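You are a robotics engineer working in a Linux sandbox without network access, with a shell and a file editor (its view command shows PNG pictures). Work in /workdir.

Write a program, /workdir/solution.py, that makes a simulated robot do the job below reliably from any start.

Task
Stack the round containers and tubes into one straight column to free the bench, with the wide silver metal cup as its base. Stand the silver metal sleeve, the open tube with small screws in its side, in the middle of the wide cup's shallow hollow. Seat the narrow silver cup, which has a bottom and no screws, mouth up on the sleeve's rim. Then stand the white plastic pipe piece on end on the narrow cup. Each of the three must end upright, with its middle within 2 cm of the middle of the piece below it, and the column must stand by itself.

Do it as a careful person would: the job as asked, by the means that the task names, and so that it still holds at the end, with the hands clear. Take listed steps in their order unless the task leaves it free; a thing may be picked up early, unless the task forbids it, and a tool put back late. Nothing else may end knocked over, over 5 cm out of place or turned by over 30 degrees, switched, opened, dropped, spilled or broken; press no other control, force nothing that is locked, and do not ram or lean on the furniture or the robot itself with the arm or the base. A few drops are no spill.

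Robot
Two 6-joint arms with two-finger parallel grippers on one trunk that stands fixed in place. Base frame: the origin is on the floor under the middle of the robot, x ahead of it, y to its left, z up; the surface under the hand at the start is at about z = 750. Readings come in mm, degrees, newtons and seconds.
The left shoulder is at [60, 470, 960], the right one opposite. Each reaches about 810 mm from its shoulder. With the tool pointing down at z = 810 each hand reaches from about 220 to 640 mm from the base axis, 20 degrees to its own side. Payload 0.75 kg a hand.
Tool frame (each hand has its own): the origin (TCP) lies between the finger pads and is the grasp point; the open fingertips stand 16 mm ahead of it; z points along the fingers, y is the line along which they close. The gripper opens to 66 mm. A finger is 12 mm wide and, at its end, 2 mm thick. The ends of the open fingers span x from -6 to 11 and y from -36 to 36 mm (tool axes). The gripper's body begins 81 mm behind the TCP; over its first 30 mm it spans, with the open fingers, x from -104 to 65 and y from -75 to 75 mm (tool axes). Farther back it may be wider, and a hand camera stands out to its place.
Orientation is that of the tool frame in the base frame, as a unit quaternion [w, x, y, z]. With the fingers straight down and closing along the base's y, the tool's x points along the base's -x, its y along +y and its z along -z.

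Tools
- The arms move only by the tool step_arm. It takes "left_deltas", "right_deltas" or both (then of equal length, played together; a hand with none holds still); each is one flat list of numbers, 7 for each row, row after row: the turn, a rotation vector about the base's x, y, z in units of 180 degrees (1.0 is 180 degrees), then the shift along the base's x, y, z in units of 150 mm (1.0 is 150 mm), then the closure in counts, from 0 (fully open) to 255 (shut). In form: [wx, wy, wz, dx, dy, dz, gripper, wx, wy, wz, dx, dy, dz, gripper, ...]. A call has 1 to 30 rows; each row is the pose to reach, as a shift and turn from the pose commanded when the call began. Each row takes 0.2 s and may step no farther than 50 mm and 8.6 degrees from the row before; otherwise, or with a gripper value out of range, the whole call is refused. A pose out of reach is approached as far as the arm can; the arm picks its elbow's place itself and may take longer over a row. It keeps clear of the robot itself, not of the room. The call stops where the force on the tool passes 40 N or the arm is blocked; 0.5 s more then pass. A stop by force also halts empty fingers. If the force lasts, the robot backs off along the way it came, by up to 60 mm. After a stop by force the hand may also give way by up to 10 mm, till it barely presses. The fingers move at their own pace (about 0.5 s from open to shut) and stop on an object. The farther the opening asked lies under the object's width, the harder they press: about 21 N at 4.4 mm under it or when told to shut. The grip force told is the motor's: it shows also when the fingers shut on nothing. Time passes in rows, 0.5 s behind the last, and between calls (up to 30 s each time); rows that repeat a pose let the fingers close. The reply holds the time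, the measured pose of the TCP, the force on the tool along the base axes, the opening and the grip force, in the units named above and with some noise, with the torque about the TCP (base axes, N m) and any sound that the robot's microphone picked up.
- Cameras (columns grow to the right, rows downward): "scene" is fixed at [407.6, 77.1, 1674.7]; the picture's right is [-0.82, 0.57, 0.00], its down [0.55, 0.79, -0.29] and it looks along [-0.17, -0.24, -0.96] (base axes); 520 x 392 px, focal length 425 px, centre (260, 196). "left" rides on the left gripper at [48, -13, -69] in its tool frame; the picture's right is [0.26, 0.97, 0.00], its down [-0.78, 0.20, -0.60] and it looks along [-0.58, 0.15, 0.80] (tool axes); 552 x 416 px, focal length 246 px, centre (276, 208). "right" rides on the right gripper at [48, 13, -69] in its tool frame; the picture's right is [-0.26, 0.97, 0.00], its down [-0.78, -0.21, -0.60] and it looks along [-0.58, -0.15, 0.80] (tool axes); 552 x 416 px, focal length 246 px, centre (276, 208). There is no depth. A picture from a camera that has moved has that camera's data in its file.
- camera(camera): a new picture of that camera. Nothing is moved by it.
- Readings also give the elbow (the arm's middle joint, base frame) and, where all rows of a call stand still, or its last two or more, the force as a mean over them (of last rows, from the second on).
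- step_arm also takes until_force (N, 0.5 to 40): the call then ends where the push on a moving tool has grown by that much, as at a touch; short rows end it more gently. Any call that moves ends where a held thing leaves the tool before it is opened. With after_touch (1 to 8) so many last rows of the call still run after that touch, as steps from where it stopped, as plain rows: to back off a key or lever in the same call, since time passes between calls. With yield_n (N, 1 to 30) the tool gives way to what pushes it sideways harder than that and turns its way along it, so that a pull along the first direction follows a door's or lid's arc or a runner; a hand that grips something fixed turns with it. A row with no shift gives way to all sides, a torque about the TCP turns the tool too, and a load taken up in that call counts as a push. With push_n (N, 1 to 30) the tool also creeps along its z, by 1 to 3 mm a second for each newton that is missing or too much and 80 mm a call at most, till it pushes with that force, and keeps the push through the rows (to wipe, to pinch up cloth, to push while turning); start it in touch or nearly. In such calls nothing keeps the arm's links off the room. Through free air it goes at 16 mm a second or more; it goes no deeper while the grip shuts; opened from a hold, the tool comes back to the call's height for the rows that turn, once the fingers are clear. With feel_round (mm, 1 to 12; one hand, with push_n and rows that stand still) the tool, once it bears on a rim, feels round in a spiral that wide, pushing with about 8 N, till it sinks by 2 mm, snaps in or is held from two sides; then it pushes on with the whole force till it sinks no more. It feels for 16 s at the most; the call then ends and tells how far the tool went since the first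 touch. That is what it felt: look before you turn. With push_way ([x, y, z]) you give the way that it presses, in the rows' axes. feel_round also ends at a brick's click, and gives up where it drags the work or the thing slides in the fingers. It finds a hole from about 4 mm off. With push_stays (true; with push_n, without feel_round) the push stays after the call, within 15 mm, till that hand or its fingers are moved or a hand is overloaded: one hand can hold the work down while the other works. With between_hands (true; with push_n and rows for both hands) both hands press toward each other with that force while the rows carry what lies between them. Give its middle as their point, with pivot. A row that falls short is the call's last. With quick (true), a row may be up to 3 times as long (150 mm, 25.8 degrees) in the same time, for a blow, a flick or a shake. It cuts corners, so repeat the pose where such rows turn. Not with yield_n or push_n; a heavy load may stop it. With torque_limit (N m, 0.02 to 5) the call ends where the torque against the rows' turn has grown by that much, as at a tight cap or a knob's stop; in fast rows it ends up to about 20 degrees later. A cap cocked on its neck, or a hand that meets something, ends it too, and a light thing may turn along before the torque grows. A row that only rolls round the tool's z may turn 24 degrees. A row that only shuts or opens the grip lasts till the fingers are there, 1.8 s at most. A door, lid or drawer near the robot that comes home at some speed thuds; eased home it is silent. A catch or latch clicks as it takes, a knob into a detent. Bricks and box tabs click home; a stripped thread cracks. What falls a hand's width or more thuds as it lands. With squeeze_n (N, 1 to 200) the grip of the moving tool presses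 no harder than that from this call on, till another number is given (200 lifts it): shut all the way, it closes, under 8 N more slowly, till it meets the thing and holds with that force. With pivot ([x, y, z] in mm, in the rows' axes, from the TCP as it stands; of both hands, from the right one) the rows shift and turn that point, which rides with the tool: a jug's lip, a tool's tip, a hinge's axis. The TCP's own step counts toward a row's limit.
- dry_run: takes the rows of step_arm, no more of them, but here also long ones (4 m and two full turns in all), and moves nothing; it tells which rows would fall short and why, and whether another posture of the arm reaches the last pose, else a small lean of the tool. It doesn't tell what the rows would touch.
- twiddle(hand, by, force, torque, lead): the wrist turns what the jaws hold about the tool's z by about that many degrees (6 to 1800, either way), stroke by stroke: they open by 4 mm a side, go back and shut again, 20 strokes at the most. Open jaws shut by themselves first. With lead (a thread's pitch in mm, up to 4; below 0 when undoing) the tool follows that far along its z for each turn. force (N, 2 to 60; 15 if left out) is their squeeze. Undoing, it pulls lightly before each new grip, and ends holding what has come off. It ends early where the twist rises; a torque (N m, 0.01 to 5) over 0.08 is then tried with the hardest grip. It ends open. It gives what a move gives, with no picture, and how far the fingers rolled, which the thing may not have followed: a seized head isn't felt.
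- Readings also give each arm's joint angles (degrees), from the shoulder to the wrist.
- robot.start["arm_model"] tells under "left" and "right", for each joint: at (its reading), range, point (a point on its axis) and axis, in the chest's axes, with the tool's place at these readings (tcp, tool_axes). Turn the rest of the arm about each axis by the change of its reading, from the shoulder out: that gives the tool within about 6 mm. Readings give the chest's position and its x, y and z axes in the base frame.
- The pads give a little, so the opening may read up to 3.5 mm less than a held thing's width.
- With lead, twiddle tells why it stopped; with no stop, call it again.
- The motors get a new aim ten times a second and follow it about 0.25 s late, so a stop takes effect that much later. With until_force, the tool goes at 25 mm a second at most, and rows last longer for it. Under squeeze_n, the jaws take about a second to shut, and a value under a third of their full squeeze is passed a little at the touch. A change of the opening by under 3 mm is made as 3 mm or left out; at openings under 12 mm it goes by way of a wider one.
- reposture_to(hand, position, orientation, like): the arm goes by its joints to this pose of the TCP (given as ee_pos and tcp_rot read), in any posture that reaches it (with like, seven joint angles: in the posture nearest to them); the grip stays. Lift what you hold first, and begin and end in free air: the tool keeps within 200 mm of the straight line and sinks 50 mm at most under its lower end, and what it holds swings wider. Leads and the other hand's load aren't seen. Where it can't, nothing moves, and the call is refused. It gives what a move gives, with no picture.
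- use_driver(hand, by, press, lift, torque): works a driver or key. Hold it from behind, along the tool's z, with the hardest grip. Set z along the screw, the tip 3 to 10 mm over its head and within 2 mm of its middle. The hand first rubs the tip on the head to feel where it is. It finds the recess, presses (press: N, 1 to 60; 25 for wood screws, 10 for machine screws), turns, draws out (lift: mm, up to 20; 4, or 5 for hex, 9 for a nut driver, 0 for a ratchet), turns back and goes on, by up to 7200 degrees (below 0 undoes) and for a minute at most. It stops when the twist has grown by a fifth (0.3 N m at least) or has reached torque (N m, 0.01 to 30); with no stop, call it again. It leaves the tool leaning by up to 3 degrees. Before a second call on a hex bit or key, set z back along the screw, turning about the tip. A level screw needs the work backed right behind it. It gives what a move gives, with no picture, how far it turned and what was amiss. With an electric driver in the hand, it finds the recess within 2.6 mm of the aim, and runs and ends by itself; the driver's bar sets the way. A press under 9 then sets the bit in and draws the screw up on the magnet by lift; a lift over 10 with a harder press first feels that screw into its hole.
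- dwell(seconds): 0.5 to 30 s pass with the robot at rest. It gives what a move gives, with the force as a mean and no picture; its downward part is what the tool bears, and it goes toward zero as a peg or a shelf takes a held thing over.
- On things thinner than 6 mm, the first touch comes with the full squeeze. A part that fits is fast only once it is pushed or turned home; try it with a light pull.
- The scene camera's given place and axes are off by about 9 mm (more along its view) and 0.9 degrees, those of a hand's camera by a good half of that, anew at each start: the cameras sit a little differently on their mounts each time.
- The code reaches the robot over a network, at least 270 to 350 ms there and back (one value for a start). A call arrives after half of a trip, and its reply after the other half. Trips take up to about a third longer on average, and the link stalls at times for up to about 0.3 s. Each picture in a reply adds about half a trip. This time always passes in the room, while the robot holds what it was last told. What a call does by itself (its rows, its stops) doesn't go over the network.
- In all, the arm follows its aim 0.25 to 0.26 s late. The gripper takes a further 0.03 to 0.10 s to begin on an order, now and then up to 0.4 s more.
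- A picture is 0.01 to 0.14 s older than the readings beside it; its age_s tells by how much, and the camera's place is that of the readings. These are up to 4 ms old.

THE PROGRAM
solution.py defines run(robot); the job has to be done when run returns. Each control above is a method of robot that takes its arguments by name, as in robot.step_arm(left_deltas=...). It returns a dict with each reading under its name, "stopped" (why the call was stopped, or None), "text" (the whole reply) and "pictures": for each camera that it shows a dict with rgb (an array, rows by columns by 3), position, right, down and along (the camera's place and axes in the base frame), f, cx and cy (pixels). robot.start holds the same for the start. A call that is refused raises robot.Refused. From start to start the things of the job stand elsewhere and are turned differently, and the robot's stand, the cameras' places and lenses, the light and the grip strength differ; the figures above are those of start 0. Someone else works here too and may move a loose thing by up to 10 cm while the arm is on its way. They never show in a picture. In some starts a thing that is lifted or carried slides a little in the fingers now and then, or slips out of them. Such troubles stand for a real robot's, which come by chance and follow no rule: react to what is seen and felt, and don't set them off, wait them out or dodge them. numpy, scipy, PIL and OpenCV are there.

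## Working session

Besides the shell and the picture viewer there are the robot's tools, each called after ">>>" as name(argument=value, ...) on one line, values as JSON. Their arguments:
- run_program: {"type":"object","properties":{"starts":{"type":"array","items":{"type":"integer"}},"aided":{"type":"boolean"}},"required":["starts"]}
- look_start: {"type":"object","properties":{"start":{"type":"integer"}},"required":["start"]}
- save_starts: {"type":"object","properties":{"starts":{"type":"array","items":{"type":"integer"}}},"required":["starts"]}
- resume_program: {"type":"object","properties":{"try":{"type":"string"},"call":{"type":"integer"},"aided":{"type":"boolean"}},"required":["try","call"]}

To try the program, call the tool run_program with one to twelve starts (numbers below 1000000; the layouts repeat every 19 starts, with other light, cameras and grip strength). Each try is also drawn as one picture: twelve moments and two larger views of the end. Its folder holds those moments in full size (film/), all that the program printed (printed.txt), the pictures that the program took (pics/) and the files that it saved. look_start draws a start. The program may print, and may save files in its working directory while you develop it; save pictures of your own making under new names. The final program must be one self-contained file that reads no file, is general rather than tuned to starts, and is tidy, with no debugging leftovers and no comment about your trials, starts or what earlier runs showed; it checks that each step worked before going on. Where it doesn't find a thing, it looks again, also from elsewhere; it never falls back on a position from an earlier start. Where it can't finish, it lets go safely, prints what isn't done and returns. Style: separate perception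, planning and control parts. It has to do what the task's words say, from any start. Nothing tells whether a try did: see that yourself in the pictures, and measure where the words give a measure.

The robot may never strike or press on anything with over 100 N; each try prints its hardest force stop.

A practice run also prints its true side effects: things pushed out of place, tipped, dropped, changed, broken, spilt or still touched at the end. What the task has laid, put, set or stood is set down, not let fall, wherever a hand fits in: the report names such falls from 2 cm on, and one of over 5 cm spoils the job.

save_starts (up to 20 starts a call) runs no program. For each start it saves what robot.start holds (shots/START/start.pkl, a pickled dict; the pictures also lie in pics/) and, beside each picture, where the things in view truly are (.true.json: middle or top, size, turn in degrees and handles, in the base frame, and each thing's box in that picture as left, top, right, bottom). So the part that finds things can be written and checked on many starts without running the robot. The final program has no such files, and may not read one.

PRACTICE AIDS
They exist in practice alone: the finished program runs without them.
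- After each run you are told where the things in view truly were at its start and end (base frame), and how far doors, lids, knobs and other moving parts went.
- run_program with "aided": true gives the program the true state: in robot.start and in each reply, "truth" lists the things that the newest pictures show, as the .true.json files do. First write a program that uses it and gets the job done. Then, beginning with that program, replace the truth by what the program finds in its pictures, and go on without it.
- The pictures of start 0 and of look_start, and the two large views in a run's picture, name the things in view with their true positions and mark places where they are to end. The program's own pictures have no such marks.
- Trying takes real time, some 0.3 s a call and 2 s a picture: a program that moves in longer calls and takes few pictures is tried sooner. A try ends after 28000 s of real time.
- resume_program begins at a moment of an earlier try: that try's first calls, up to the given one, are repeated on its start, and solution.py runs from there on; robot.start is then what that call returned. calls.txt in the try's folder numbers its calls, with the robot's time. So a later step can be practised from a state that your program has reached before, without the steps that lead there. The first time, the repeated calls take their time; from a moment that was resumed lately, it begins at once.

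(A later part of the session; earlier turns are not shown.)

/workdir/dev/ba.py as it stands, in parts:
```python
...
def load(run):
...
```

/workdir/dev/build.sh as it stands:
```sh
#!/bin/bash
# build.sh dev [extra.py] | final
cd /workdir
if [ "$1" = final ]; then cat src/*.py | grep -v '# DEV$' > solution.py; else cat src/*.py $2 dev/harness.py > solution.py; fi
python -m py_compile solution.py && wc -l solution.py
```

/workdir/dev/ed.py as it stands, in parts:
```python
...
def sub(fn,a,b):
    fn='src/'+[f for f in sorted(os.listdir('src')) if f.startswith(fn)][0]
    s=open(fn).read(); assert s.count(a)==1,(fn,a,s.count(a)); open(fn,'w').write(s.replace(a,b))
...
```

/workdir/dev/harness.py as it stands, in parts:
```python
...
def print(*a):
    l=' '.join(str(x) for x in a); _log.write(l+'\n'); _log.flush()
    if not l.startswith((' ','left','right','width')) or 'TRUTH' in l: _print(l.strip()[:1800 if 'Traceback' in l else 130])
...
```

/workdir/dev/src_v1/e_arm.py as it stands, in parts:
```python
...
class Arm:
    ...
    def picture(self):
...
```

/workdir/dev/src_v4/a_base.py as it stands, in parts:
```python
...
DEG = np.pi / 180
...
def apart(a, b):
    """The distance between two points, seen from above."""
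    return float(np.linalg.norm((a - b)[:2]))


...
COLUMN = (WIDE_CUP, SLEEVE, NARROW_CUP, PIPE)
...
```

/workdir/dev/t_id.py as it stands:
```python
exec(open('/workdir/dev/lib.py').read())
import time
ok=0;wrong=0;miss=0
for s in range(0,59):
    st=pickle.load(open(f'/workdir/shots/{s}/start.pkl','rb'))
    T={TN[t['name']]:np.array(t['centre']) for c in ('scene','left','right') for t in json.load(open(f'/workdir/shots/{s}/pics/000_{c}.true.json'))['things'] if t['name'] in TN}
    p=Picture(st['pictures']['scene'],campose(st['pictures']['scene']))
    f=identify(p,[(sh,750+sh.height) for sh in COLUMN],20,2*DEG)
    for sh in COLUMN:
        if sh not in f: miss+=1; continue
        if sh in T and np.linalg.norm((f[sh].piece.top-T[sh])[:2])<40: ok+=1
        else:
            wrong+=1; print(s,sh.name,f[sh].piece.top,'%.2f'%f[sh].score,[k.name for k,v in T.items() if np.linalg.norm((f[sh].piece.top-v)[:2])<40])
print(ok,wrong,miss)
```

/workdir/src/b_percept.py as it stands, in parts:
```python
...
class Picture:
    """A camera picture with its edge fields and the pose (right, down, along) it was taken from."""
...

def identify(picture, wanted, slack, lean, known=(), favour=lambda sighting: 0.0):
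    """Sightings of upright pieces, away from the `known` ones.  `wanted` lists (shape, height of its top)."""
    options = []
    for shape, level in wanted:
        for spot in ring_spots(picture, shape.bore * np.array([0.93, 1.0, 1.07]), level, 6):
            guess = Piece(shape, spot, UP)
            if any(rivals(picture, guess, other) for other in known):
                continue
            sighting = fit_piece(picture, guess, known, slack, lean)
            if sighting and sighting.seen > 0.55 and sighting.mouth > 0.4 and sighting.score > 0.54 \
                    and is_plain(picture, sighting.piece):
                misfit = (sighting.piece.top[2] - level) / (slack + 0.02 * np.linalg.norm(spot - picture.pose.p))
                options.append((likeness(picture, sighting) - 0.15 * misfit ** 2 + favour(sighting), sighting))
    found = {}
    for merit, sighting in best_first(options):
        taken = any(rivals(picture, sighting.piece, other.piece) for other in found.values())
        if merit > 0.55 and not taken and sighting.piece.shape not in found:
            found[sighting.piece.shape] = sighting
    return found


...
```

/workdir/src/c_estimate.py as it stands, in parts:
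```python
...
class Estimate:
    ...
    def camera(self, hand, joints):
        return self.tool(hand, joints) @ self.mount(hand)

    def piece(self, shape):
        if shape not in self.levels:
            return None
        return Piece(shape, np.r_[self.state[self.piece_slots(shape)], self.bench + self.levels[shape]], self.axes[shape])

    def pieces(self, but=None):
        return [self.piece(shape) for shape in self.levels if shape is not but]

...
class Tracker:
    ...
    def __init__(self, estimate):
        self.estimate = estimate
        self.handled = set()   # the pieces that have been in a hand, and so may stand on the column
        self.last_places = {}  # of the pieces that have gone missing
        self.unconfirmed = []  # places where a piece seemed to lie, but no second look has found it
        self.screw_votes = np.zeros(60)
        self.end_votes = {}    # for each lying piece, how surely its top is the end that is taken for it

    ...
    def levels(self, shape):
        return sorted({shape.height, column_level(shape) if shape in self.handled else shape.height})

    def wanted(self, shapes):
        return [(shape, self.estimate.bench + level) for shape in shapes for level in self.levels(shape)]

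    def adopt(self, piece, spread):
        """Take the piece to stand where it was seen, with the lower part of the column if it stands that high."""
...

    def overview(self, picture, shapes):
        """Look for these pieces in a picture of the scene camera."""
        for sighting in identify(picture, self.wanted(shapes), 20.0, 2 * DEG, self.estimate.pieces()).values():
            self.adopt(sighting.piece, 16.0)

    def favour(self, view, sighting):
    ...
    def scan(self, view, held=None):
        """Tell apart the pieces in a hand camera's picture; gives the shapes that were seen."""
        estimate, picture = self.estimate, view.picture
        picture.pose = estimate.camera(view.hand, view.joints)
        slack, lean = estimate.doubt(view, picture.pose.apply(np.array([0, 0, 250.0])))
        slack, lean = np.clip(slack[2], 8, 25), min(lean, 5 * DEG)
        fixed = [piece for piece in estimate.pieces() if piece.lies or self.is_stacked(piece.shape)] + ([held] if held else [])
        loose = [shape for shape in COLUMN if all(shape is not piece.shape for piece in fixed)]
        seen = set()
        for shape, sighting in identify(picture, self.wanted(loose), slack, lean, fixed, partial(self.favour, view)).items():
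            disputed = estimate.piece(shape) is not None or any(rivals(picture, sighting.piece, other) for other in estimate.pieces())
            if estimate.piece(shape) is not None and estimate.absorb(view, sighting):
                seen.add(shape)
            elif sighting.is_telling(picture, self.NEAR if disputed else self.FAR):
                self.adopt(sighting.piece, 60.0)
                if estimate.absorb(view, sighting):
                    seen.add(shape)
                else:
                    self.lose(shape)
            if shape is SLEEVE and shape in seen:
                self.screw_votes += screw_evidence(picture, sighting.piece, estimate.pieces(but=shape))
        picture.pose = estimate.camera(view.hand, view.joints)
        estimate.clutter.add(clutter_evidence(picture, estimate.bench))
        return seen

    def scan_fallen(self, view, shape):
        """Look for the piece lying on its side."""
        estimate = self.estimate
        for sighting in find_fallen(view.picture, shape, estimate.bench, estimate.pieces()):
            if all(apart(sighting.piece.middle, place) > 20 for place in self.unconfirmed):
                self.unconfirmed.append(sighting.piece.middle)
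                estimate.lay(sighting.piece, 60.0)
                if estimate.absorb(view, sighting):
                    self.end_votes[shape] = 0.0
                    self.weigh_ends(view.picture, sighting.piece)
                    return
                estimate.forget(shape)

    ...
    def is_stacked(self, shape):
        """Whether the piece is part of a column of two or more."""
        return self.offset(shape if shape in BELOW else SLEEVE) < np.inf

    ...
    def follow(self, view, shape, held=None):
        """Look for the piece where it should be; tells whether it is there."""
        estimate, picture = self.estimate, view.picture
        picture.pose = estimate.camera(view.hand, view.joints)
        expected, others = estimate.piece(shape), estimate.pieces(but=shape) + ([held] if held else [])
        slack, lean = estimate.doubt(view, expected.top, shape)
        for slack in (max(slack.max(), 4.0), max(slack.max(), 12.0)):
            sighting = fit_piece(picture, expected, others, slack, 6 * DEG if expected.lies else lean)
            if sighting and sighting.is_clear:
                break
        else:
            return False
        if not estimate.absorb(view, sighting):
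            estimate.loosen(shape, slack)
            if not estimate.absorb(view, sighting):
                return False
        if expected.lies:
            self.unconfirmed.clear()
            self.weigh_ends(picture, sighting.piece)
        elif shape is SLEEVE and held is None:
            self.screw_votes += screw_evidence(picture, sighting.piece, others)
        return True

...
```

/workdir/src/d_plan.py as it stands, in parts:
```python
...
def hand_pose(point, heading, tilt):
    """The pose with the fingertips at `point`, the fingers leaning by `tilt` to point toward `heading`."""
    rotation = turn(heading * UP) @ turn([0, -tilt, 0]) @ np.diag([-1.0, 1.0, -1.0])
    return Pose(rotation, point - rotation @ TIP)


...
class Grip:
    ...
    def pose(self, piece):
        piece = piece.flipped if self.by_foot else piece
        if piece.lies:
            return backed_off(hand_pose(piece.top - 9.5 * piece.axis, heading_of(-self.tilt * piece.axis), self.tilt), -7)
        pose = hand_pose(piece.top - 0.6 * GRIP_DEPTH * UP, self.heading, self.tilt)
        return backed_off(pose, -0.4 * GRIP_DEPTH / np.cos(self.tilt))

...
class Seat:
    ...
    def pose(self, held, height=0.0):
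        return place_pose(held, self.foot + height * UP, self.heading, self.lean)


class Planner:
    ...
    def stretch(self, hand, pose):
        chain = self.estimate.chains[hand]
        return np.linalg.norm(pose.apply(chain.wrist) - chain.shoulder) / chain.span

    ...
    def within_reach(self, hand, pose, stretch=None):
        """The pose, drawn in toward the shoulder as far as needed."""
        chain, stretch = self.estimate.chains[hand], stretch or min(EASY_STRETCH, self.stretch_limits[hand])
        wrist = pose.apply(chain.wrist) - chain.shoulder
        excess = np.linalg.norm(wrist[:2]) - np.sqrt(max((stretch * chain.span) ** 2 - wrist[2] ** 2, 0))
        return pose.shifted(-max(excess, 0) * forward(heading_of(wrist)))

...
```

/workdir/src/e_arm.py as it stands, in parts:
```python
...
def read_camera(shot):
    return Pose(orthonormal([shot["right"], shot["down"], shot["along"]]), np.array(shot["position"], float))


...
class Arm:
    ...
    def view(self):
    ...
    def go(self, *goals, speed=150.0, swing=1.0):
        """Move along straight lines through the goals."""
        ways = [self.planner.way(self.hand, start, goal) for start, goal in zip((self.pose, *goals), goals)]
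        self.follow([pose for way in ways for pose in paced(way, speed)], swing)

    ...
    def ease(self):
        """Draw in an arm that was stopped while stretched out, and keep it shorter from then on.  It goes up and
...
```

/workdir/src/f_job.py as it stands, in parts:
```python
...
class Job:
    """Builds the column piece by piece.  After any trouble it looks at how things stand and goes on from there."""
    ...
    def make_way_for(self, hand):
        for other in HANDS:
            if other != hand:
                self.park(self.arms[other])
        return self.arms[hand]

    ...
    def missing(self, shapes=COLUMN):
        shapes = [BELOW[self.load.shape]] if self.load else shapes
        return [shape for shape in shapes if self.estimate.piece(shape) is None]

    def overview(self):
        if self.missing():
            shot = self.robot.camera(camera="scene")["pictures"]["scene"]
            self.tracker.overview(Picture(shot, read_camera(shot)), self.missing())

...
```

```bash
cd /workdir; grep -n "X tipped" runs/024_start15/log.txt; awk '/X tipped/{f=1} f' runs/024_start15/log.txt | grep -v "settle\|absorb" | head -50 | cut -c1-220; grep "identify" runs/024_start15/log.txt | head -8 | cut -c1-220
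```

```text
32:Looking again: X tipped the sleeve.
Looking again: X tipped the sleeve.
   [27] identify pipe piece d=438 [322.06  52.62 822.26] [ 0. -0.  1.] m0.87 b0.68 seen1.00 ('off', array([-1.96, -2.34, -2.24]))
   [27] identify wide cup d=393 [443.38 -99.25 813.61] [ 0. -0.  1.] m0.93 b0.72 seen0.68 ('off', array([-3.72, -4.09, -2.39]))
   [28] identify sleeve d=860 [299.81  23.21 789.41] [-0.06  0.    1.  ] m1.05 b0.90 seen0.69 ('off', array([  9.62, 142.07, -19.54]))
   [30] identify wide cup d=233 [446.79 -98.87 814.85] [0. 0. 1.] m0.90 b0.79 seen1.00 ('off', array([-0.36, -3.88, -1.15]))
   [32] identify narrow cup d=353 [474.44  73.76 800.38] [ 0.01 -0.01  1.  ] m1.03 b0.79 seen0.94 ('off', array([ 1.26, -0.9 , -1.61]))
   [32] identify pipe piece d=246 [325.03  55.65 823.19] [ 0.01 -0.    1.  ] m0.65 b0.82 seen1.00 ('off', array([ 0.79,  0.74, -1.31]))
   [32] identify wide cup d=300 [445.4  -96.29 814.59] [ 0. -0.  1.] m0.66 b0.81 seen1.00 ('off', array([-1.65, -1.27, -1.41]))
   [32] fit sleeve d=225 slack 42.7 top [313.21  47.72 840.  ] shift [13.39 24.51 29.43] axis [ 0.24 -0.3  57.29] m0.11 b0.35 seen1.00
   [32] fit sleeve d=225 slack 42.7 top [313.21  47.72 840.  ] shift [13.39 24.51 29.43] axis [ 0.24 -0.3  57.29] m0.11 b0.35 seen1.00
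   [35] identify pipe piece d=329 [326.    53.75 822.4 ] [0. 0. 1.] m0.67 b0.82 seen1.00 ('off', array([ 1.93, -1.36, -2.1 ]))
   [35] identify wide cup d=370 [446.   -98.81 814.75] [0. 0. 1.] m0.76 b0.80 seen1.00 ('off', array([-1.03, -3.93, -1.25]))
   [35] identify narrow cup d=426 [476.25  71.32 798.97] [-0. -0.  1.] m0.99 b0.71 seen1.00 ('off', array([ 3.29, -3.57, -3.03]))
Looking again: the sleeve is not where it was.
   [36] identify sleeve d=863 [299.16  23.15 787.2 ] [-0.06  0.01  1.  ] m1.06 b0.90 seen0.72 ('off', array([  9.01, 141.91, -21.74]))
   [38] identify wide cup d=232 [444.38 -97.76 814.7 ] [0.01 0.   1.  ] m0.90 b0.79 seen1.00 ('off', array([-2.89, -2.77, -1.3 ]))
   [40] identify narrow cup d=353 [474.35  73.05 801.9 ] [ 0.   -0.01  1.  ] m1.01 b0.83 seen0.81 ('off', array([ 1.28, -1.75, -0.1 ]))
   [40] identify pipe piece d=246 [325.47  55.5  823.99] [ 0.01 -0.01  1.  ] m0.69 b0.80 seen1.00 ('off', array([ 1.23,  0.74, -0.5 ]))
   [40] identify wide cup d=301 [445.26 -96.63 815.17] [ 0. -0.  1.] m0.68 b0.82 seen1.00 ('off', array([-1.75, -1.53, -0.83]))
   [40] fit sleeve d=222 slack 42.7 top [311.44  47.11 841.45] shift [12.28 23.96 30.93] axis [-0.24 -0.52 57.29] m0.09 b0.33 seen1.00
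   [40] fit sleeve d=222 slack 42.7 top [311.44  47.11 841.45] shift [12.28 23.96 30.93] axis [-0.24 -0.52 57.29] m0.09 b0.33 seen1.00
   [43] identify pipe piece d=329 [325.53  54.64 821.81] [0. 0. 1.] m0.74 b0.80 seen1.00 ('off', array([ 1.39, -0.4 , -2.69]))
   [43] identify wide cup d=371 [445.59 -98.05 814.02] [0. 0. 1.] m0.79 b0.80 seen1.00 ('off', array([-1.44, -3.14, -1.98]))
   [43] identify narrow cup d=427 [475.61  71.99 798.86] [ 0.01 -0.01  1.  ] m1.03 b0.66 seen1.00 ('off', array([ 2.45, -2.78, -3.14]))
Looking again: the sleeve is not where it was.
   [44] identify sleeve d=862 [299.33  23.11 787.72] [-0.06  0.01  1.  ] m1.05 b0.90 seen0.72 ('off', array([  9.15, 141.91, -21.23]))
   [46] identify wide cup d=233 [444.97 -98.23 814.51] [0.01 0.   1.  ] m0.92 b0.79 seen1.00 ('off', array([-2.22, -3.33, -1.49]))
   [48] identify narrow cup d=351 [474.19  72.7  802.2 ] [ 0. -0.  1.] m1.00 b0.81 seen0.75 ('off', array([ 1.18, -2.17,  0.2 ]))
   [48] identify pipe piece d=244 [325.18  55.53 824.01] [ 0.01 -0.    1.  ] m0.73 b0.79 seen1.00 ('off', array([ 0.98,  0.7 , -0.49]))
   [48] identify wide cup d=299 [444.75 -96.86 815.64] [-0. -0.  1.] m0.66 b0.83 seen1.00 ('off', array([-2.23, -1.8 , -0.36]))
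   [48] fit sleeve d=223 slack 42.6 top [311.9   47.27 838.68] shift [12.57 24.16 28.16] axis [ 0.1  -0.58 57.29] m0.07 b0.33 seen1.00
   [48] fit sleeve d=223 slack 42.6 top [311.9   47.27 838.68] shift [12.57 24.16 28.16] axis [ 0.1  -0.58 57.29] m0.07 b0.33 seen1.00
   [51] identify pipe piece d=329 [325.18  54.63 821.79] [0.01 0.   1.  ] m0.73 b0.80 seen1.00 ('off', array([ 0.96, -0.45, -2.71]))
   [51] identify wide cup d=370 [444.72 -98.4  813.91] [0. 0. 1.] m0.78 b0.78 seen1.00 ('off', array([-2.35, -3.44, -2.09]))
   [51] identify narrow cup d=425 [474.97  71.52 798.88] [ 0.   -0.01  1.  ] m1.02 b0.64 seen1.00 ('off', array([ 1.89, -3.32, -3.12]))
Looking again: the sleeve is not where it was.
   [52] identify sleeve d=862 [299.25  23.16 787.5 ] [-0.06  0.01  1.  ] m1.06 b0.91 seen0.72 ('off', array([  9.06, 141.9 , -21.45]))
   [54] identify wide cup d=233 [444.86 -97.79 814.66] [0.01 0.   1.  ] m0.90 b0.79 seen1.00 ('off', array([-2.32, -2.81, -1.34]))
   [56] identify narrow cup d=351 [474.13  71.79 802.44] [ 0.   -0.01  1.  ] m0.99 b0.83 seen0.76 ('off', array([ 1.05, -2.97,  0.44]))
   [56] identify pipe piece d=245 [325.77  55.24 823.48] [ 0.01 -0.    1.  ] m0.69 b0.79 seen1.00 ('off', array([ 1.56,  0.39, -1.02]))
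   [56] identify wide cup d=299 [445.18 -97.35 815.32] [-0. -0.  1.] m0.67 b0.83 seen1.00 ('off', array([-1.79, -2.32, -0.68]))
   [56] fit sleeve d=222 slack 42.6 top [312.05  47.18 840.9 ] shift [12.8  24.03 30.47] axis [ 0.39 -0.51 57.29] m0.12 b0.33 seen1.00
   [56] fit sleeve d=222 slack 42.6 top [312.05  47.18 840.9 ] shift [12.8  24.03 30.47] axis [ 0.39 -0.51 57.29] m0.12 b0.33 seen1.00
   [59] identify pipe piece d=328 [325.29  54.41 822.17] [0.01 0.   1.  ] m0.69 b0.81 seen1.00 ('off', array([ 1.08, -0.71, -2.33]))
   [59] identify wide cup d=370 [445.05 -98.32 813.97] [0. 0. 1.] m0.75 b0.80 seen1.00 ('off', array([-2.03, -3.39, -2.03]))
   [59] identify narrow cup d=426 [475.32  71.78 798.46] [-0. -0.  1.] m0.97 b0.70 seen1.00 ('off', array([ 2.32, -3.19, -3.54]))
Looking again: the sleeve is not where it was.
   [60] identify sleeve d=863 [299.14  23.1  787.05] [-0.06  0.01  1.  ] m1.06 b0.91 seen0.72 ('off', array([  8.96, 141.88, -21.89]))
   [62] identify wide cup d=232 [445.36 -97.6  814.63] [0. 0. 1.] m0.92 b0.79 seen1.00 ('off', array([-1.77, -2.63, -1.37]))
   [64] identify narrow cup d=354 [474.63  72.92 801.42] [ 0.   -0.01  1.  ] m1.01 b0.84 seen0.78 ('off', array([ 1.54, -1.78, -0.58]))
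   [1] identify pipe piece d=825 [309.68  23.02 823.61] [-0.01  0.02  1.  ] m1.02 b0.84 seen1.00 ('off', array([-13.99, -32.68,  -0.88]))
   [1] identify sleeve d=884 [ 276.54 -248.1   818.79] [ 0. -0.  1.] m1.00 b0.57 seen1.00 ('off', array([-13.59, -36.98,   6.79]))
   [1] identify narrow cup d=805 [462.61  42.62 814.53] [0.04 0.   1.  ] m0.91 b0.55 seen1.00 ('off', array([-11.37, -32.4 ,  12.55]))
   [1] identify wide cup d=816 [ 436.11 -129.36  822.37] [-0.02  0.02  1.  ] m0.86 b0.60 seen1.00 ('off', array([-10.33, -34.99,   6.38]))
   [4] identify wide cup d=243 [454.73 -89.9  817.96] [-0.06  0.03  1.  ] m0.84 b0.80 seen1.00 ('off', array([9.69, 4.26, 2.03]))
   [6] identify sleeve d=247 [ 285.33 -208.99  810.77] [-0.01 -0.    1.  ] m1.00 b0.74 seen1.00 ('off', array([-4.42,  2.16, -1.23]))
   [6] identify wide cup d=380 [442.95 -90.9  814.5 ] [0.01 0.02 1.  ] m0.87 b0.52 seen1.00 ('off', array([-4.52,  3.46, -1.49]))
   [8] identify sleeve d=156 [ 285.32 -210.55  811.76] [-0.01 -0.01  1.  ] m0.98 b0.79 seen1.00 ('off', array([-4.36,  0.61, -0.24]))
```

```bash
cd /workdir; cp -r src dev/src_v5; cat > /tmp/e1.py <<'EOF'
exec(open('/workdir/dev/ed.py').read())
sub('c','''        self.unconfirmed = []  # places where a piece seemed to lie, but no second look has found it
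''','''        self.unconfirmed = {}  # for each piece, places where it seemed to be but no second look has found it
''')
sub('c','''    def overview(self, picture, shapes):
        """Look for these pieces in a picture of the scene camera."""
        for sighting in identify(picture, self.wanted(shapes), 20.0, 2 * DEG, self.estimate.pieces()).values():
            self.adopt(sighting.piece, 16.0)
''','''    def is_new_lead(self, piece):
        """Whether the piece has not been looked for at this place in vain; the place is noted."""
        places = self.unconfirmed.setdefault(piece.shape, [])
        if any(apart(piece.middle, place) < 20 for place in places):
            return False
        places.append(piece.middle)
        return True

    def candidates(self, held=None):
        """What may be seen standing by itself, as (shape, height of its top), and the pieces that don't."""
        others = [piece for piece in self.estimate.pieces() if piece.lies or self.is_stacked(piece.shape)] + ([held] if held else [])
        loose = [shape for shape in COLUMN if all(shape is not piece.shape for piece in others)]
        return [(shape, self.estimate.bench + level) for shape in loose for level in self.levels(shape)], others

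    def overview(self, picture, shapes, held=None):
        """Look for these pieces in a picture of the scene camera."""
        for shape, sighting in identify(picture, *self.candidates(held), 20.0, 2 * DEG).items():
            if shape in shapes and self.is_new_lead(sighting.piece):
                self.adopt(sighting.piece, 16.0)
''')
sub('c','''    def wanted(self, shapes):
        return [(shape, self.estimate.bench + level) for shape in shapes for level in self.levels(shape)]

''','')
sub('c','''        fixed = [piece for piece in estimate.pieces() if piece.lies or self.is_stacked(piece.shape)] + ([held] if held else [])
        loose = [shape for shape in COLUMN if all(shape is not piece.shape for piece in fixed)]
        seen = set()
        for shape, sighting in identify(picture, self.wanted(loose), slack, lean, fixed, partial(self.favour, view)).items():
''','''        seen = set()
        for shape, sighting in identify(picture, *self.candidates(held), slack, lean, partial(self.favour, view)).items():
''')
sub('c','''        picture.pose = estimate.camera(view.hand, view.joints)
        estimate.clutter.add''','''        self.unconfirmed = {shape: places for shape, places in self.unconfirmed.items() if shape not in seen}
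        picture.pose = estimate.camera(view.hand, view.joints)
        estimate.clutter.add''')
sub('c','''            if all(apart(sighting.piece.middle, place) > 20 for place in self.unconfirmed):
                self.unconfirmed.append(sighting.piece.middle)
''','''            if self.is_new_lead(sighting.piece):
''')
sub('c','''        if expected.lies:
            self.unconfirmed.clear()
''','''        self.unconfirmed.pop(shape, None)
        if expected.lies:
''')
sub('b','def identify(picture, wanted, slack, lean, known=(), favour','def identify(picture, wanted, known, slack, lean, favour')
sub('f','self.tracker.overview(Picture(shot, read_camera(shot)), self.missing())','self.tracker.overview(Picture(shot, read_camera(shot)), self.missing(), self.load and self.load.piece)')
EOF
python /tmp/e1.py; sed -i 's/for sh in COLUMN\],20,2\*DEG)/for sh in COLUMN],(),20,2*DEG)/' dev/t_id.py; grep -n "identify\|wanted(" dev/t_scan.py dev/t_fall.py dev/lib.py; dev/build.sh dev dev/x_topple.py; cat dev/x_ease.py dev/sum.py
```

```text
dev/t_scan.py:8:    ns=sorted({int(x) for x in re.findall(r'\[(\d+)\] (?:identify|find_fallen)',log)}&set(V))
dev/t_scan.py:13:        f=identify(p,[(sh,v['bench']+l) for sh in COLUMN for l in {sh.height,column_level(sh)}],10.,3*DEG)
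2079 solution.py

_work=Job.work
def _work2(self):
    arm=self.arms['left']; P=self.planner
    for s in (0.93,0.95,0.97):
        far=hand_pose(np.array([760.,200,1030]),-20*DEG,15*DEG)
        try:
            arm.go(P.within_reach('left',far,0.85),speed=150.); arm.go(P.within_reach('left',far,s),speed=60.); f=arm.force
            arm.go(P.within_reach('left',far,0.85),speed=60.); print('X ok',s,f)
        except Trouble as t:
            p=arm.pose.p; print('X stop',s,'%.3f'%P.stretch('left',arm.pose))
            try: arm.ease(); print('X eased %.3f'%P.stretch('left',arm.pose),arm.pose.p-p,arm.force)
            except Trouble as t: print('X ease failed',t)
    P.stretch_limits['left']=0.975
    _work(self)
Job.work=_work2
import sys,glob,re,collections
for d in sorted(glob.glob('/workdir/runs/%s_*'%sys.argv[1]),key=lambda d:int(d.split('start')[1])):
    L=[l.strip() for l in open(d+'/log.txt') if l.startswith(('Looking','Not done','calls','While','Trace'))]
    print(d.split('/')[-1],L[-1],[re.sub(r'\(stopped in row.*?hand\): ','(',l.replace('Looking again: ',''))[:60] for l in L[:-1]][:int(sys.argv[2]) if len(sys.argv)>2 else 8])
```

>>> run_program(starts=[15,3,4,5], aided=true)

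```text
start 15: the program ran to its end; ended at 294 s after 155 calls; force stops 0; side effects: none; picture: runs/025_start15/film.png
truly, at the start (base frame, mm): metal sleeve middle [290.0, -211.0, 781.0], turned 167.0 degrees; wide metal cup middle [447.0, -95.0, 783.0], turned -23.0 degrees; narrow metal cup middle [473.0, 75.0, 776.0], turned -61.0 degrees; pipe offcut middle [324.0, 55.0, 787.0], turned 128.0 degrees; front set screw middle [298.0, -177.0, 790.0], turned to 0.0 degrees (shut 0.0, open 360.0); trimmed brush middle [586.0, -184.0, 869.0], turned 21.0 degrees; trimmed brush middle [585.0, -185.0, 835.0], turned -16.0 degrees; trimmed brush middle [586.0, -187.0, 801.0], turned -53.0 degrees; rough brush middle [596.0, -369.0, 911.0], turned 60.0 degrees; rough brush middle [594.0, -370.0, 865.0], turned 10.0 degrees; trimmed brush middle [585.0, -188.0, 767.0], turned -90.0 degrees; rough brush middle [592.0, -371.0, 819.0], turned -40.0 degrees; rough brush middle [589.0, -372.0, 773.0], turned -90.0 degrees
truly, at the end (base frame, mm): metal sleeve middle [448.0, -94.0, 817.0], turned -75.0 degrees; wide metal cup middle [447.0, -95.0, 783.0], turned -23.0 degrees; narrow metal cup middle [449.0, -97.0, 874.0], turned -41.0 degrees; pipe offcut middle [450.0, -97.0, 891.0], turned 109.0 degrees; rough brush middle [596.0, -369.0, 911.0], turned 60.0 degrees; rough brush middle [594.0, -370.0, 865.0], turned 10.0 degrees; cardboard sheet middle [520.0, 423.0, 752.0], turned -90.0 degrees; front set screw middle [414.0, -103.0, 826.0], turned to 0.4 degrees (shut 0.0, open 360.0); rough brush middle [592.0, -371.0, 819.0], turned -40.0 degrees; trimmed brush middle [586.0, -184.0, 869.0], turned 21.0 degrees; rough brush middle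 [589.0, -372.0, 773.0], turned -90.0 degrees
truly, parts that move: front set screw turns from 0 (shut) to 360 (open) degrees: 0 at the start, 0 to 0.4 on the way, 0.4 at the end; rear set screw turns from 0 (shut) to 360 (open) degrees: 0 at the start, 0 to 0 on the way, 0 at the end; clamp screw turns from 0 (shut) to 180 (open) degrees: 180 at the start, 180 to 180 on the way, 180 at the end
[9] TRUTH moved metal sleeve [290.0, -211.0, 781.0] [354.0, -198.0, 781.0] tilt 0
Looking again: the sleeve is not where it was.
Looking again: X tipped the sleeve.
The sleeve stands 2 mm from the middle of the wide cup.
The narrow cup stands 3 mm from the middle of the sleeve.
The pipe piece stands 1 mm from the middle of the narrow cup.
calls 155 clock 294.0 cpu 27

start 3: the program ran to its end; ended at 504 s after 235 calls; force stops 0; side effects: none; picture: runs/025_start3/film.png
truly, at the start (base frame, mm): metal sleeve middle [306.0, -192.0, 781.0], turned 38.0 degrees; wide metal cup middle [422.0, -20.0, 783.0], turned -119.0 degrees; narrow metal cup middle [394.0, 213.0, 776.0], turned 177.0 degrees; pipe offcut middle [385.0, 116.0, 787.0], turned -57.0 degrees; rear set screw middle [284.0, -164.0, 790.0], turned to 0.0 degrees (shut 0.0, open 360.0); trimmed brush middle [586.0, -134.0, 869.0], turned 21.0 degrees; trimmed brush middle [585.0, -135.0, 835.0], turned -16.0 degrees; trimmed brush middle [586.0, -137.0, 801.0], turned -53.0 degrees; rough brush middle [596.0, -319.0, 911.0], turned 60.0 degrees; rough brush middle [594.0, -320.0, 865.0], turned 10.0 degrees; trimmed brush middle [585.0, -138.0, 767.0], turned -90.0 degrees; rough brush middle [592.0, -321.0, 819.0], turned -40.0 degrees; clamp screw middle [722.0, -287.0, 1052.0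], turned to 180.0 degrees (shut 0.0, open 180.0); rough brush middle [589.0, -322.0, 773.0], turned -90.0 degrees
truly, at the end (base frame, mm): metal sleeve middle [424.0, -18.0, 817.0], turned 87.0 degrees; wide metal cup middle [422.0, -20.0, 783.0], turned -119.0 degrees; narrow metal cup middle [426.0, -17.0, 874.0], turned -149.0 degrees; pipe offcut middle [404.0, 49.0, 775.0], turned -61.0 degrees; rough brush middle [596.0, -319.0, 911.0], turned 60.0 degrees; rough brush middle [594.0, -320.0, 865.0], turned 10.0 degrees; cardboard sheet middle [520.0, 473.0, 752.0], turned -90.0 degrees; rough brush middle [592.0, -321.0, 819.0], turned -40.0 degrees; rough brush middle [589.0, -322.0, 773.0], turned -90.0 degrees
truly, parts that move: rear set screw turns from 0 (shut) to 360 (open) degrees: 0 at the start, 0 to 0 on the way, 0 at the end; clamp screw turns from 0 (shut) to 180 (open) degrees: 180 at the start, 180 to 180 on the way, 180 at the end; front set screw turns from 0 (shut) to 360 (open) degrees: 0 at the start, 0 to 0 on the way, 0 at the end; tare key slides from 0 (shut) to 2 (open) mm: -0 at the start, -0 to -0 on the way, -0 at the end
[12] TRUTH moved metal sleeve [306.0, -192.0, 781.0] [264.0, -224.0, 781.0] tilt 0
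Looking again: the sleeve is not where it was.
Looking again: X tipped the pipe piece.
Looking again: no hand can take the pipe piece where it is.
Looking again: the pipe piece is not where it was.
Looking again: no hand can take the pipe piece where it is.
Looking again: the pipe piece is nowhere to be seen.
Looking again: no hand can take the pipe piece where it is.
The sleeve stands 3 mm from the middle of the wide cup.
The narrow cup stands 2 mm from the middle of the sleeve.
Not done: the pipe piece does not stand in the middle of the narrow cup.
calls 235 clock 503.4 cpu 131

start 4: the program ran to its end; ended at 650 s after 320 calls; force stops 0; side effects: offcut is still touched; picture: runs/025_start4/film.png
truly, at the start (base frame, mm): metal sleeve middle [360.0, -265.0, 781.0], turned 113.0 degrees; wide metal cup middle [289.0, -33.0, 783.0], turned -48.0 degrees; narrow metal cup middle [375.0, 169.0, 776.0], turned -85.0 degrees; pipe offcut middle [413.0, 46.0, 787.0], turned -136.0 degrees; trimmed brush middle [586.0, -134.0, 869.0], turned 21.0 degrees; trimmed brush middle [585.0, -135.0, 835.0], turned -16.0 degrees; rough brush middle [596.0, -319.0, 911.0], turned 60.0 degrees; trimmed brush middle [586.0, -137.0, 801.0], turned -53.0 degrees; rough brush middle [594.0, -320.0, 865.0], turned 10.0 degrees; trimmed brush middle [585.0, -138.0, 767.0], turned -90.0 degrees
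truly, at the end (base frame, mm): metal sleeve middle [288.0, -32.0, 817.0], turned 142.0 degrees; wide metal cup middle [289.0, -33.0, 783.0], turned -48.0 degrees; narrow metal cup middle [288.0, -32.0, 874.0], turned -110.0 degrees; pipe offcut middle [198.0, 201.0, 768.0], turned 0.0 degrees; rough brush middle [596.0, -319.0, 911.0], turned 60.0 degrees; rough brush middle [594.0, -320.0, 865.0], turned 10.0 degrees; cardboard sheet middle [520.0, 473.0, 752.0], turned -90.0 degrees; rough brush middle [592.0, -321.0, 819.0], turned -40.0 degrees
truly, parts that move: front set screw turns from 0 (shut) to 360 (open) degrees: 0 at the start, 0 to 0 on the way, 0 at the end; rear set screw turns from 0 (shut) to 360 (open) degrees: 0 at the start, 0 to 0 on the way, 0 at the end; clamp screw turns from 0 (shut) to 180 (open) degrees: 180 at the start, 180 to 180 on the way, 180 at the end; tare key slides from 0 (shut) to 2 (open) mm: -0 at the start, -0 to -0 on the way, -0 at the end
Looking again: the left arm was stopped (stopped in row 6 (left hand): the held thing left the tool; the commanded pose is now the
Looking again: X tipped the pipe piece.
Looking again: the pipe piece is nowhere to be seen.
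Looking again: the pipe piece is nowhere to be seen.
Looking again: the pipe piece is nowhere to be seen.
Looking again: the pipe piece is not where it was.
Looking again: the pipe piece is nowhere to be seen.
The sleeve stands 2 mm from the middle of the wide cup.
The narrow cup stands 1 mm from the middle of the sleeve.
Not done: the pipe piece does not stand in the middle of the narrow cup.
calls 320 clock 650.3 cpu 205

start 5: the program ran to its end; ended at 259 s after 144 calls; force stops 0; side effects: none; picture: runs/025_start5/film.png
truly, at the start (base frame, mm): metal sleeve middle [425.0, -223.0, 781.0], turned -88.0 degrees; wide metal cup middle [327.0, -122.0, 783.0], turned -85.0 degrees; narrow metal cup middle [432.0, 34.0, 776.0], turned -87.0 degrees; pipe offcut middle [447.0, -56.0, 787.0], turned 56.0 degrees; front set screw middle [390.0, -224.0, 790.0], turned to 0.0 degrees (shut 0.0, open 360.0); trimmed brush middle [586.0, -234.0, 869.0], turned 21.0 degrees; trimmed brush middle [585.0, -235.0, 835.0], turned -16.0 degrees; rough brush middle [596.0, -419.0, 911.0], turned 60.0 degrees; trimmed brush middle [586.0, -237.0, 801.0], turned -53.0 degrees; rough brush middle [594.0, -420.0, 865.0], turned 10.0 degrees; trimmed brush middle [585.0, -238.0, 767.0], turned -90.0 degrees; rough brush middle [592.0, -421.0, 819.0], turned -40.0 degrees; rough brush middle [589.0, -422.0, 773.0], turned -90.0 degrees; packing strip middle [699.0, -171.0, 758.0], turned -90.0 degrees
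truly, at the end (base frame, mm): metal sleeve middle [327.0, -122.0, 817.0], turned -60.0 degrees; wide metal cup middle [327.0, -122.0, 783.0], turned -85.0 degrees; narrow metal cup middle [327.0, -122.0, 874.0], turned -85.0 degrees; pipe offcut middle [327.0, -122.0, 891.0], turned 62.0 degrees; front set screw middle [296.0, -139.0, 826.0], turned to 0.0 degrees (shut 0.0, open 360.0); rough brush middle [596.0, -419.0, 911.0], turned 60.0 degrees; rough brush middle [594.0, -420.0, 865.0], turned 10.0 degrees; cardboard sheet middle [520.0, 373.0, 752.0], turned -90.0 degrees; rough brush middle [592.0, -421.0, 819.0], turned -40.0 degrees; trimmed brush middle [586.0, -234.0, 869.0], turned 21.0 degrees; trimmed brush middle [585.0, -235.0, 835.0], turned -16.0 degrees; rough brush middle [589.0, -422.0, 773.0], turned -90.0 degrees
truly, parts that move: front set screw turns from 0 (shut) to 360 (open) degrees: 0 at the start, 0 to 0 on the way, 0 at the end; rear set screw turns from 0 (shut) to 360 (open) degrees: 0 at the start, 0 to 0 on the way, 0 at the end
Looking again: X tipped the narrow cup.
The sleeve stands 0 mm from the middle of the wide cup.
The narrow cup stands 0 mm from the middle of the sleeve.
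The pipe piece stands 1 mm from the middle of the narrow cup.
calls 144 clock 258.4 cpu 26
```

```bash
cd /workdir; cat > dev/x_ease2.py <<'EOF'

def _work2(self):
    P=self.planner
    for hand,y,s in (('left',200,0.95),('right',-200,0.93),('right',-100,0.965)):
        arm=self.make_way_for(hand); P.stretch_limits[hand]=0.975
        far=hand_pose(np.array([760.,y,1030]),-np.sign(y)*20*DEG,15*DEG)
        try:
            arm.go(P.within_reach(hand,far,0.85),speed=150.); arm.go(P.within_reach(hand,far,s),speed=60.)
        except Trouble as t: print('X stop',t)
        arm.stopped='x'; p=arm.pose.p; print('X at %.3f'%P.stretch(hand,arm.pose),p,arm.force)
        try: arm.ease(); print('X eased %.3f'%P.stretch(hand,arm.pose),arm.pose.p-p,arm.force,arm.stopped)
        except Trouble as t: print('X ease failed',t)
Job.work=_work2
EOF
dev/build.sh dev dev/x_ease2.py
```

```text
2073 solution.py
```

>>> run_program(starts=[5], aided=true)

```text
start 5: the program ran to its end; ended at 43 s after 12 calls; force stops 0; side effects: none; picture: runs/026_start5/film.png
truly, at the start (base frame, mm): metal sleeve middle [425.0, -223.0, 781.0], turned -88.0 degrees; wide metal cup middle [327.0, -122.0, 783.0], turned -85.0 degrees; narrow metal cup middle [432.0, 34.0, 776.0], turned -87.0 degrees; pipe offcut middle [447.0, -56.0, 787.0], turned 56.0 degrees; front set screw middle [390.0, -224.0, 790.0], turned to 0.0 degrees (shut 0.0, open 360.0); trimmed brush middle [586.0, -234.0, 869.0], turned 21.0 degrees; trimmed brush middle [585.0, -235.0, 835.0], turned -16.0 degrees; rough brush middle [596.0, -419.0, 911.0], turned 60.0 degrees; trimmed brush middle [586.0, -237.0, 801.0], turned -53.0 degrees; rough brush middle [594.0, -420.0, 865.0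], turned 10.0 degrees; trimmed brush middle [585.0, -238.0, 767.0], turned -90.0 degrees; rough brush middle [592.0, -421.0, 819.0], turned -40.0 degrees; rough brush middle [589.0, -422.0, 773.0], turned -90.0 degrees; packing strip middle [699.0, -171.0, 758.0], turned -90.0 degrees
truly, at the end (base frame, mm): metal sleeve middle [425.0, -223.0, 781.0], turned -88.0 degrees; wide metal cup middle [327.0, -122.0, 783.0], turned -85.0 degrees; narrow metal cup middle [432.0, 34.0, 776.0], turned -87.0 degrees; pipe offcut middle [447.0, -56.0, 787.0], turned 56.0 degrees; rough brush middle [596.0, -419.0, 911.0], turned 60.0 degrees; rough brush middle [594.0, -420.0, 865.0], turned 10.0 degrees; cardboard sheet middle [520.0, 373.0, 752.0], turned -90.0 degrees; rough brush middle [592.0, -421.0, 819.0], turned -40.0 degrees; trimmed brush middle [586.0, -234.0, 869.0], turned 21.0 degrees; trimmed brush middle [585.0, -235.0, 835.0], turned -16.0 degrees; rough brush middle [589.0, -422.0, 773.0], turned -90.0 degrees
truly, parts that move: front set screw turns from 0 (shut) to 360 (open) degrees: 0 at the start, 0 to 0 on the way, 0 at the end
X at 0.953 [ 577.6  271.7 1048. ] [-26.6   9.8 -12.7]
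X eased 0.905 [-39.9  14.5  14.8] [ 4.2 -2.2  9. ] None
X at 0.934 [ 564.8 -274.7 1047.8] [-21.   -8.9  -8.8]
X eased 0.875 [-43.6 -16.2  10.7] [1.9 1.2 6.6] None
X at 0.966 [ 559.9 -207.  1045.2] [-22.9 -13.1 -10. ]
X eased 0.923 [-36.2 -17.7  17.3] [2.5 0.7 7.4] None
Not done: the sleeve does not stand in the middle of the wide cup.
Not done: the narrow cup does not stand in the middle of the sleeve.
Not done: the pipe piece does not stand in the middle of the narrow cup.
calls 12 clock 42.7 cpu 1
```

```bash
cd /workdir; dev/build.sh dev
```

```text
2060 solution.py
```

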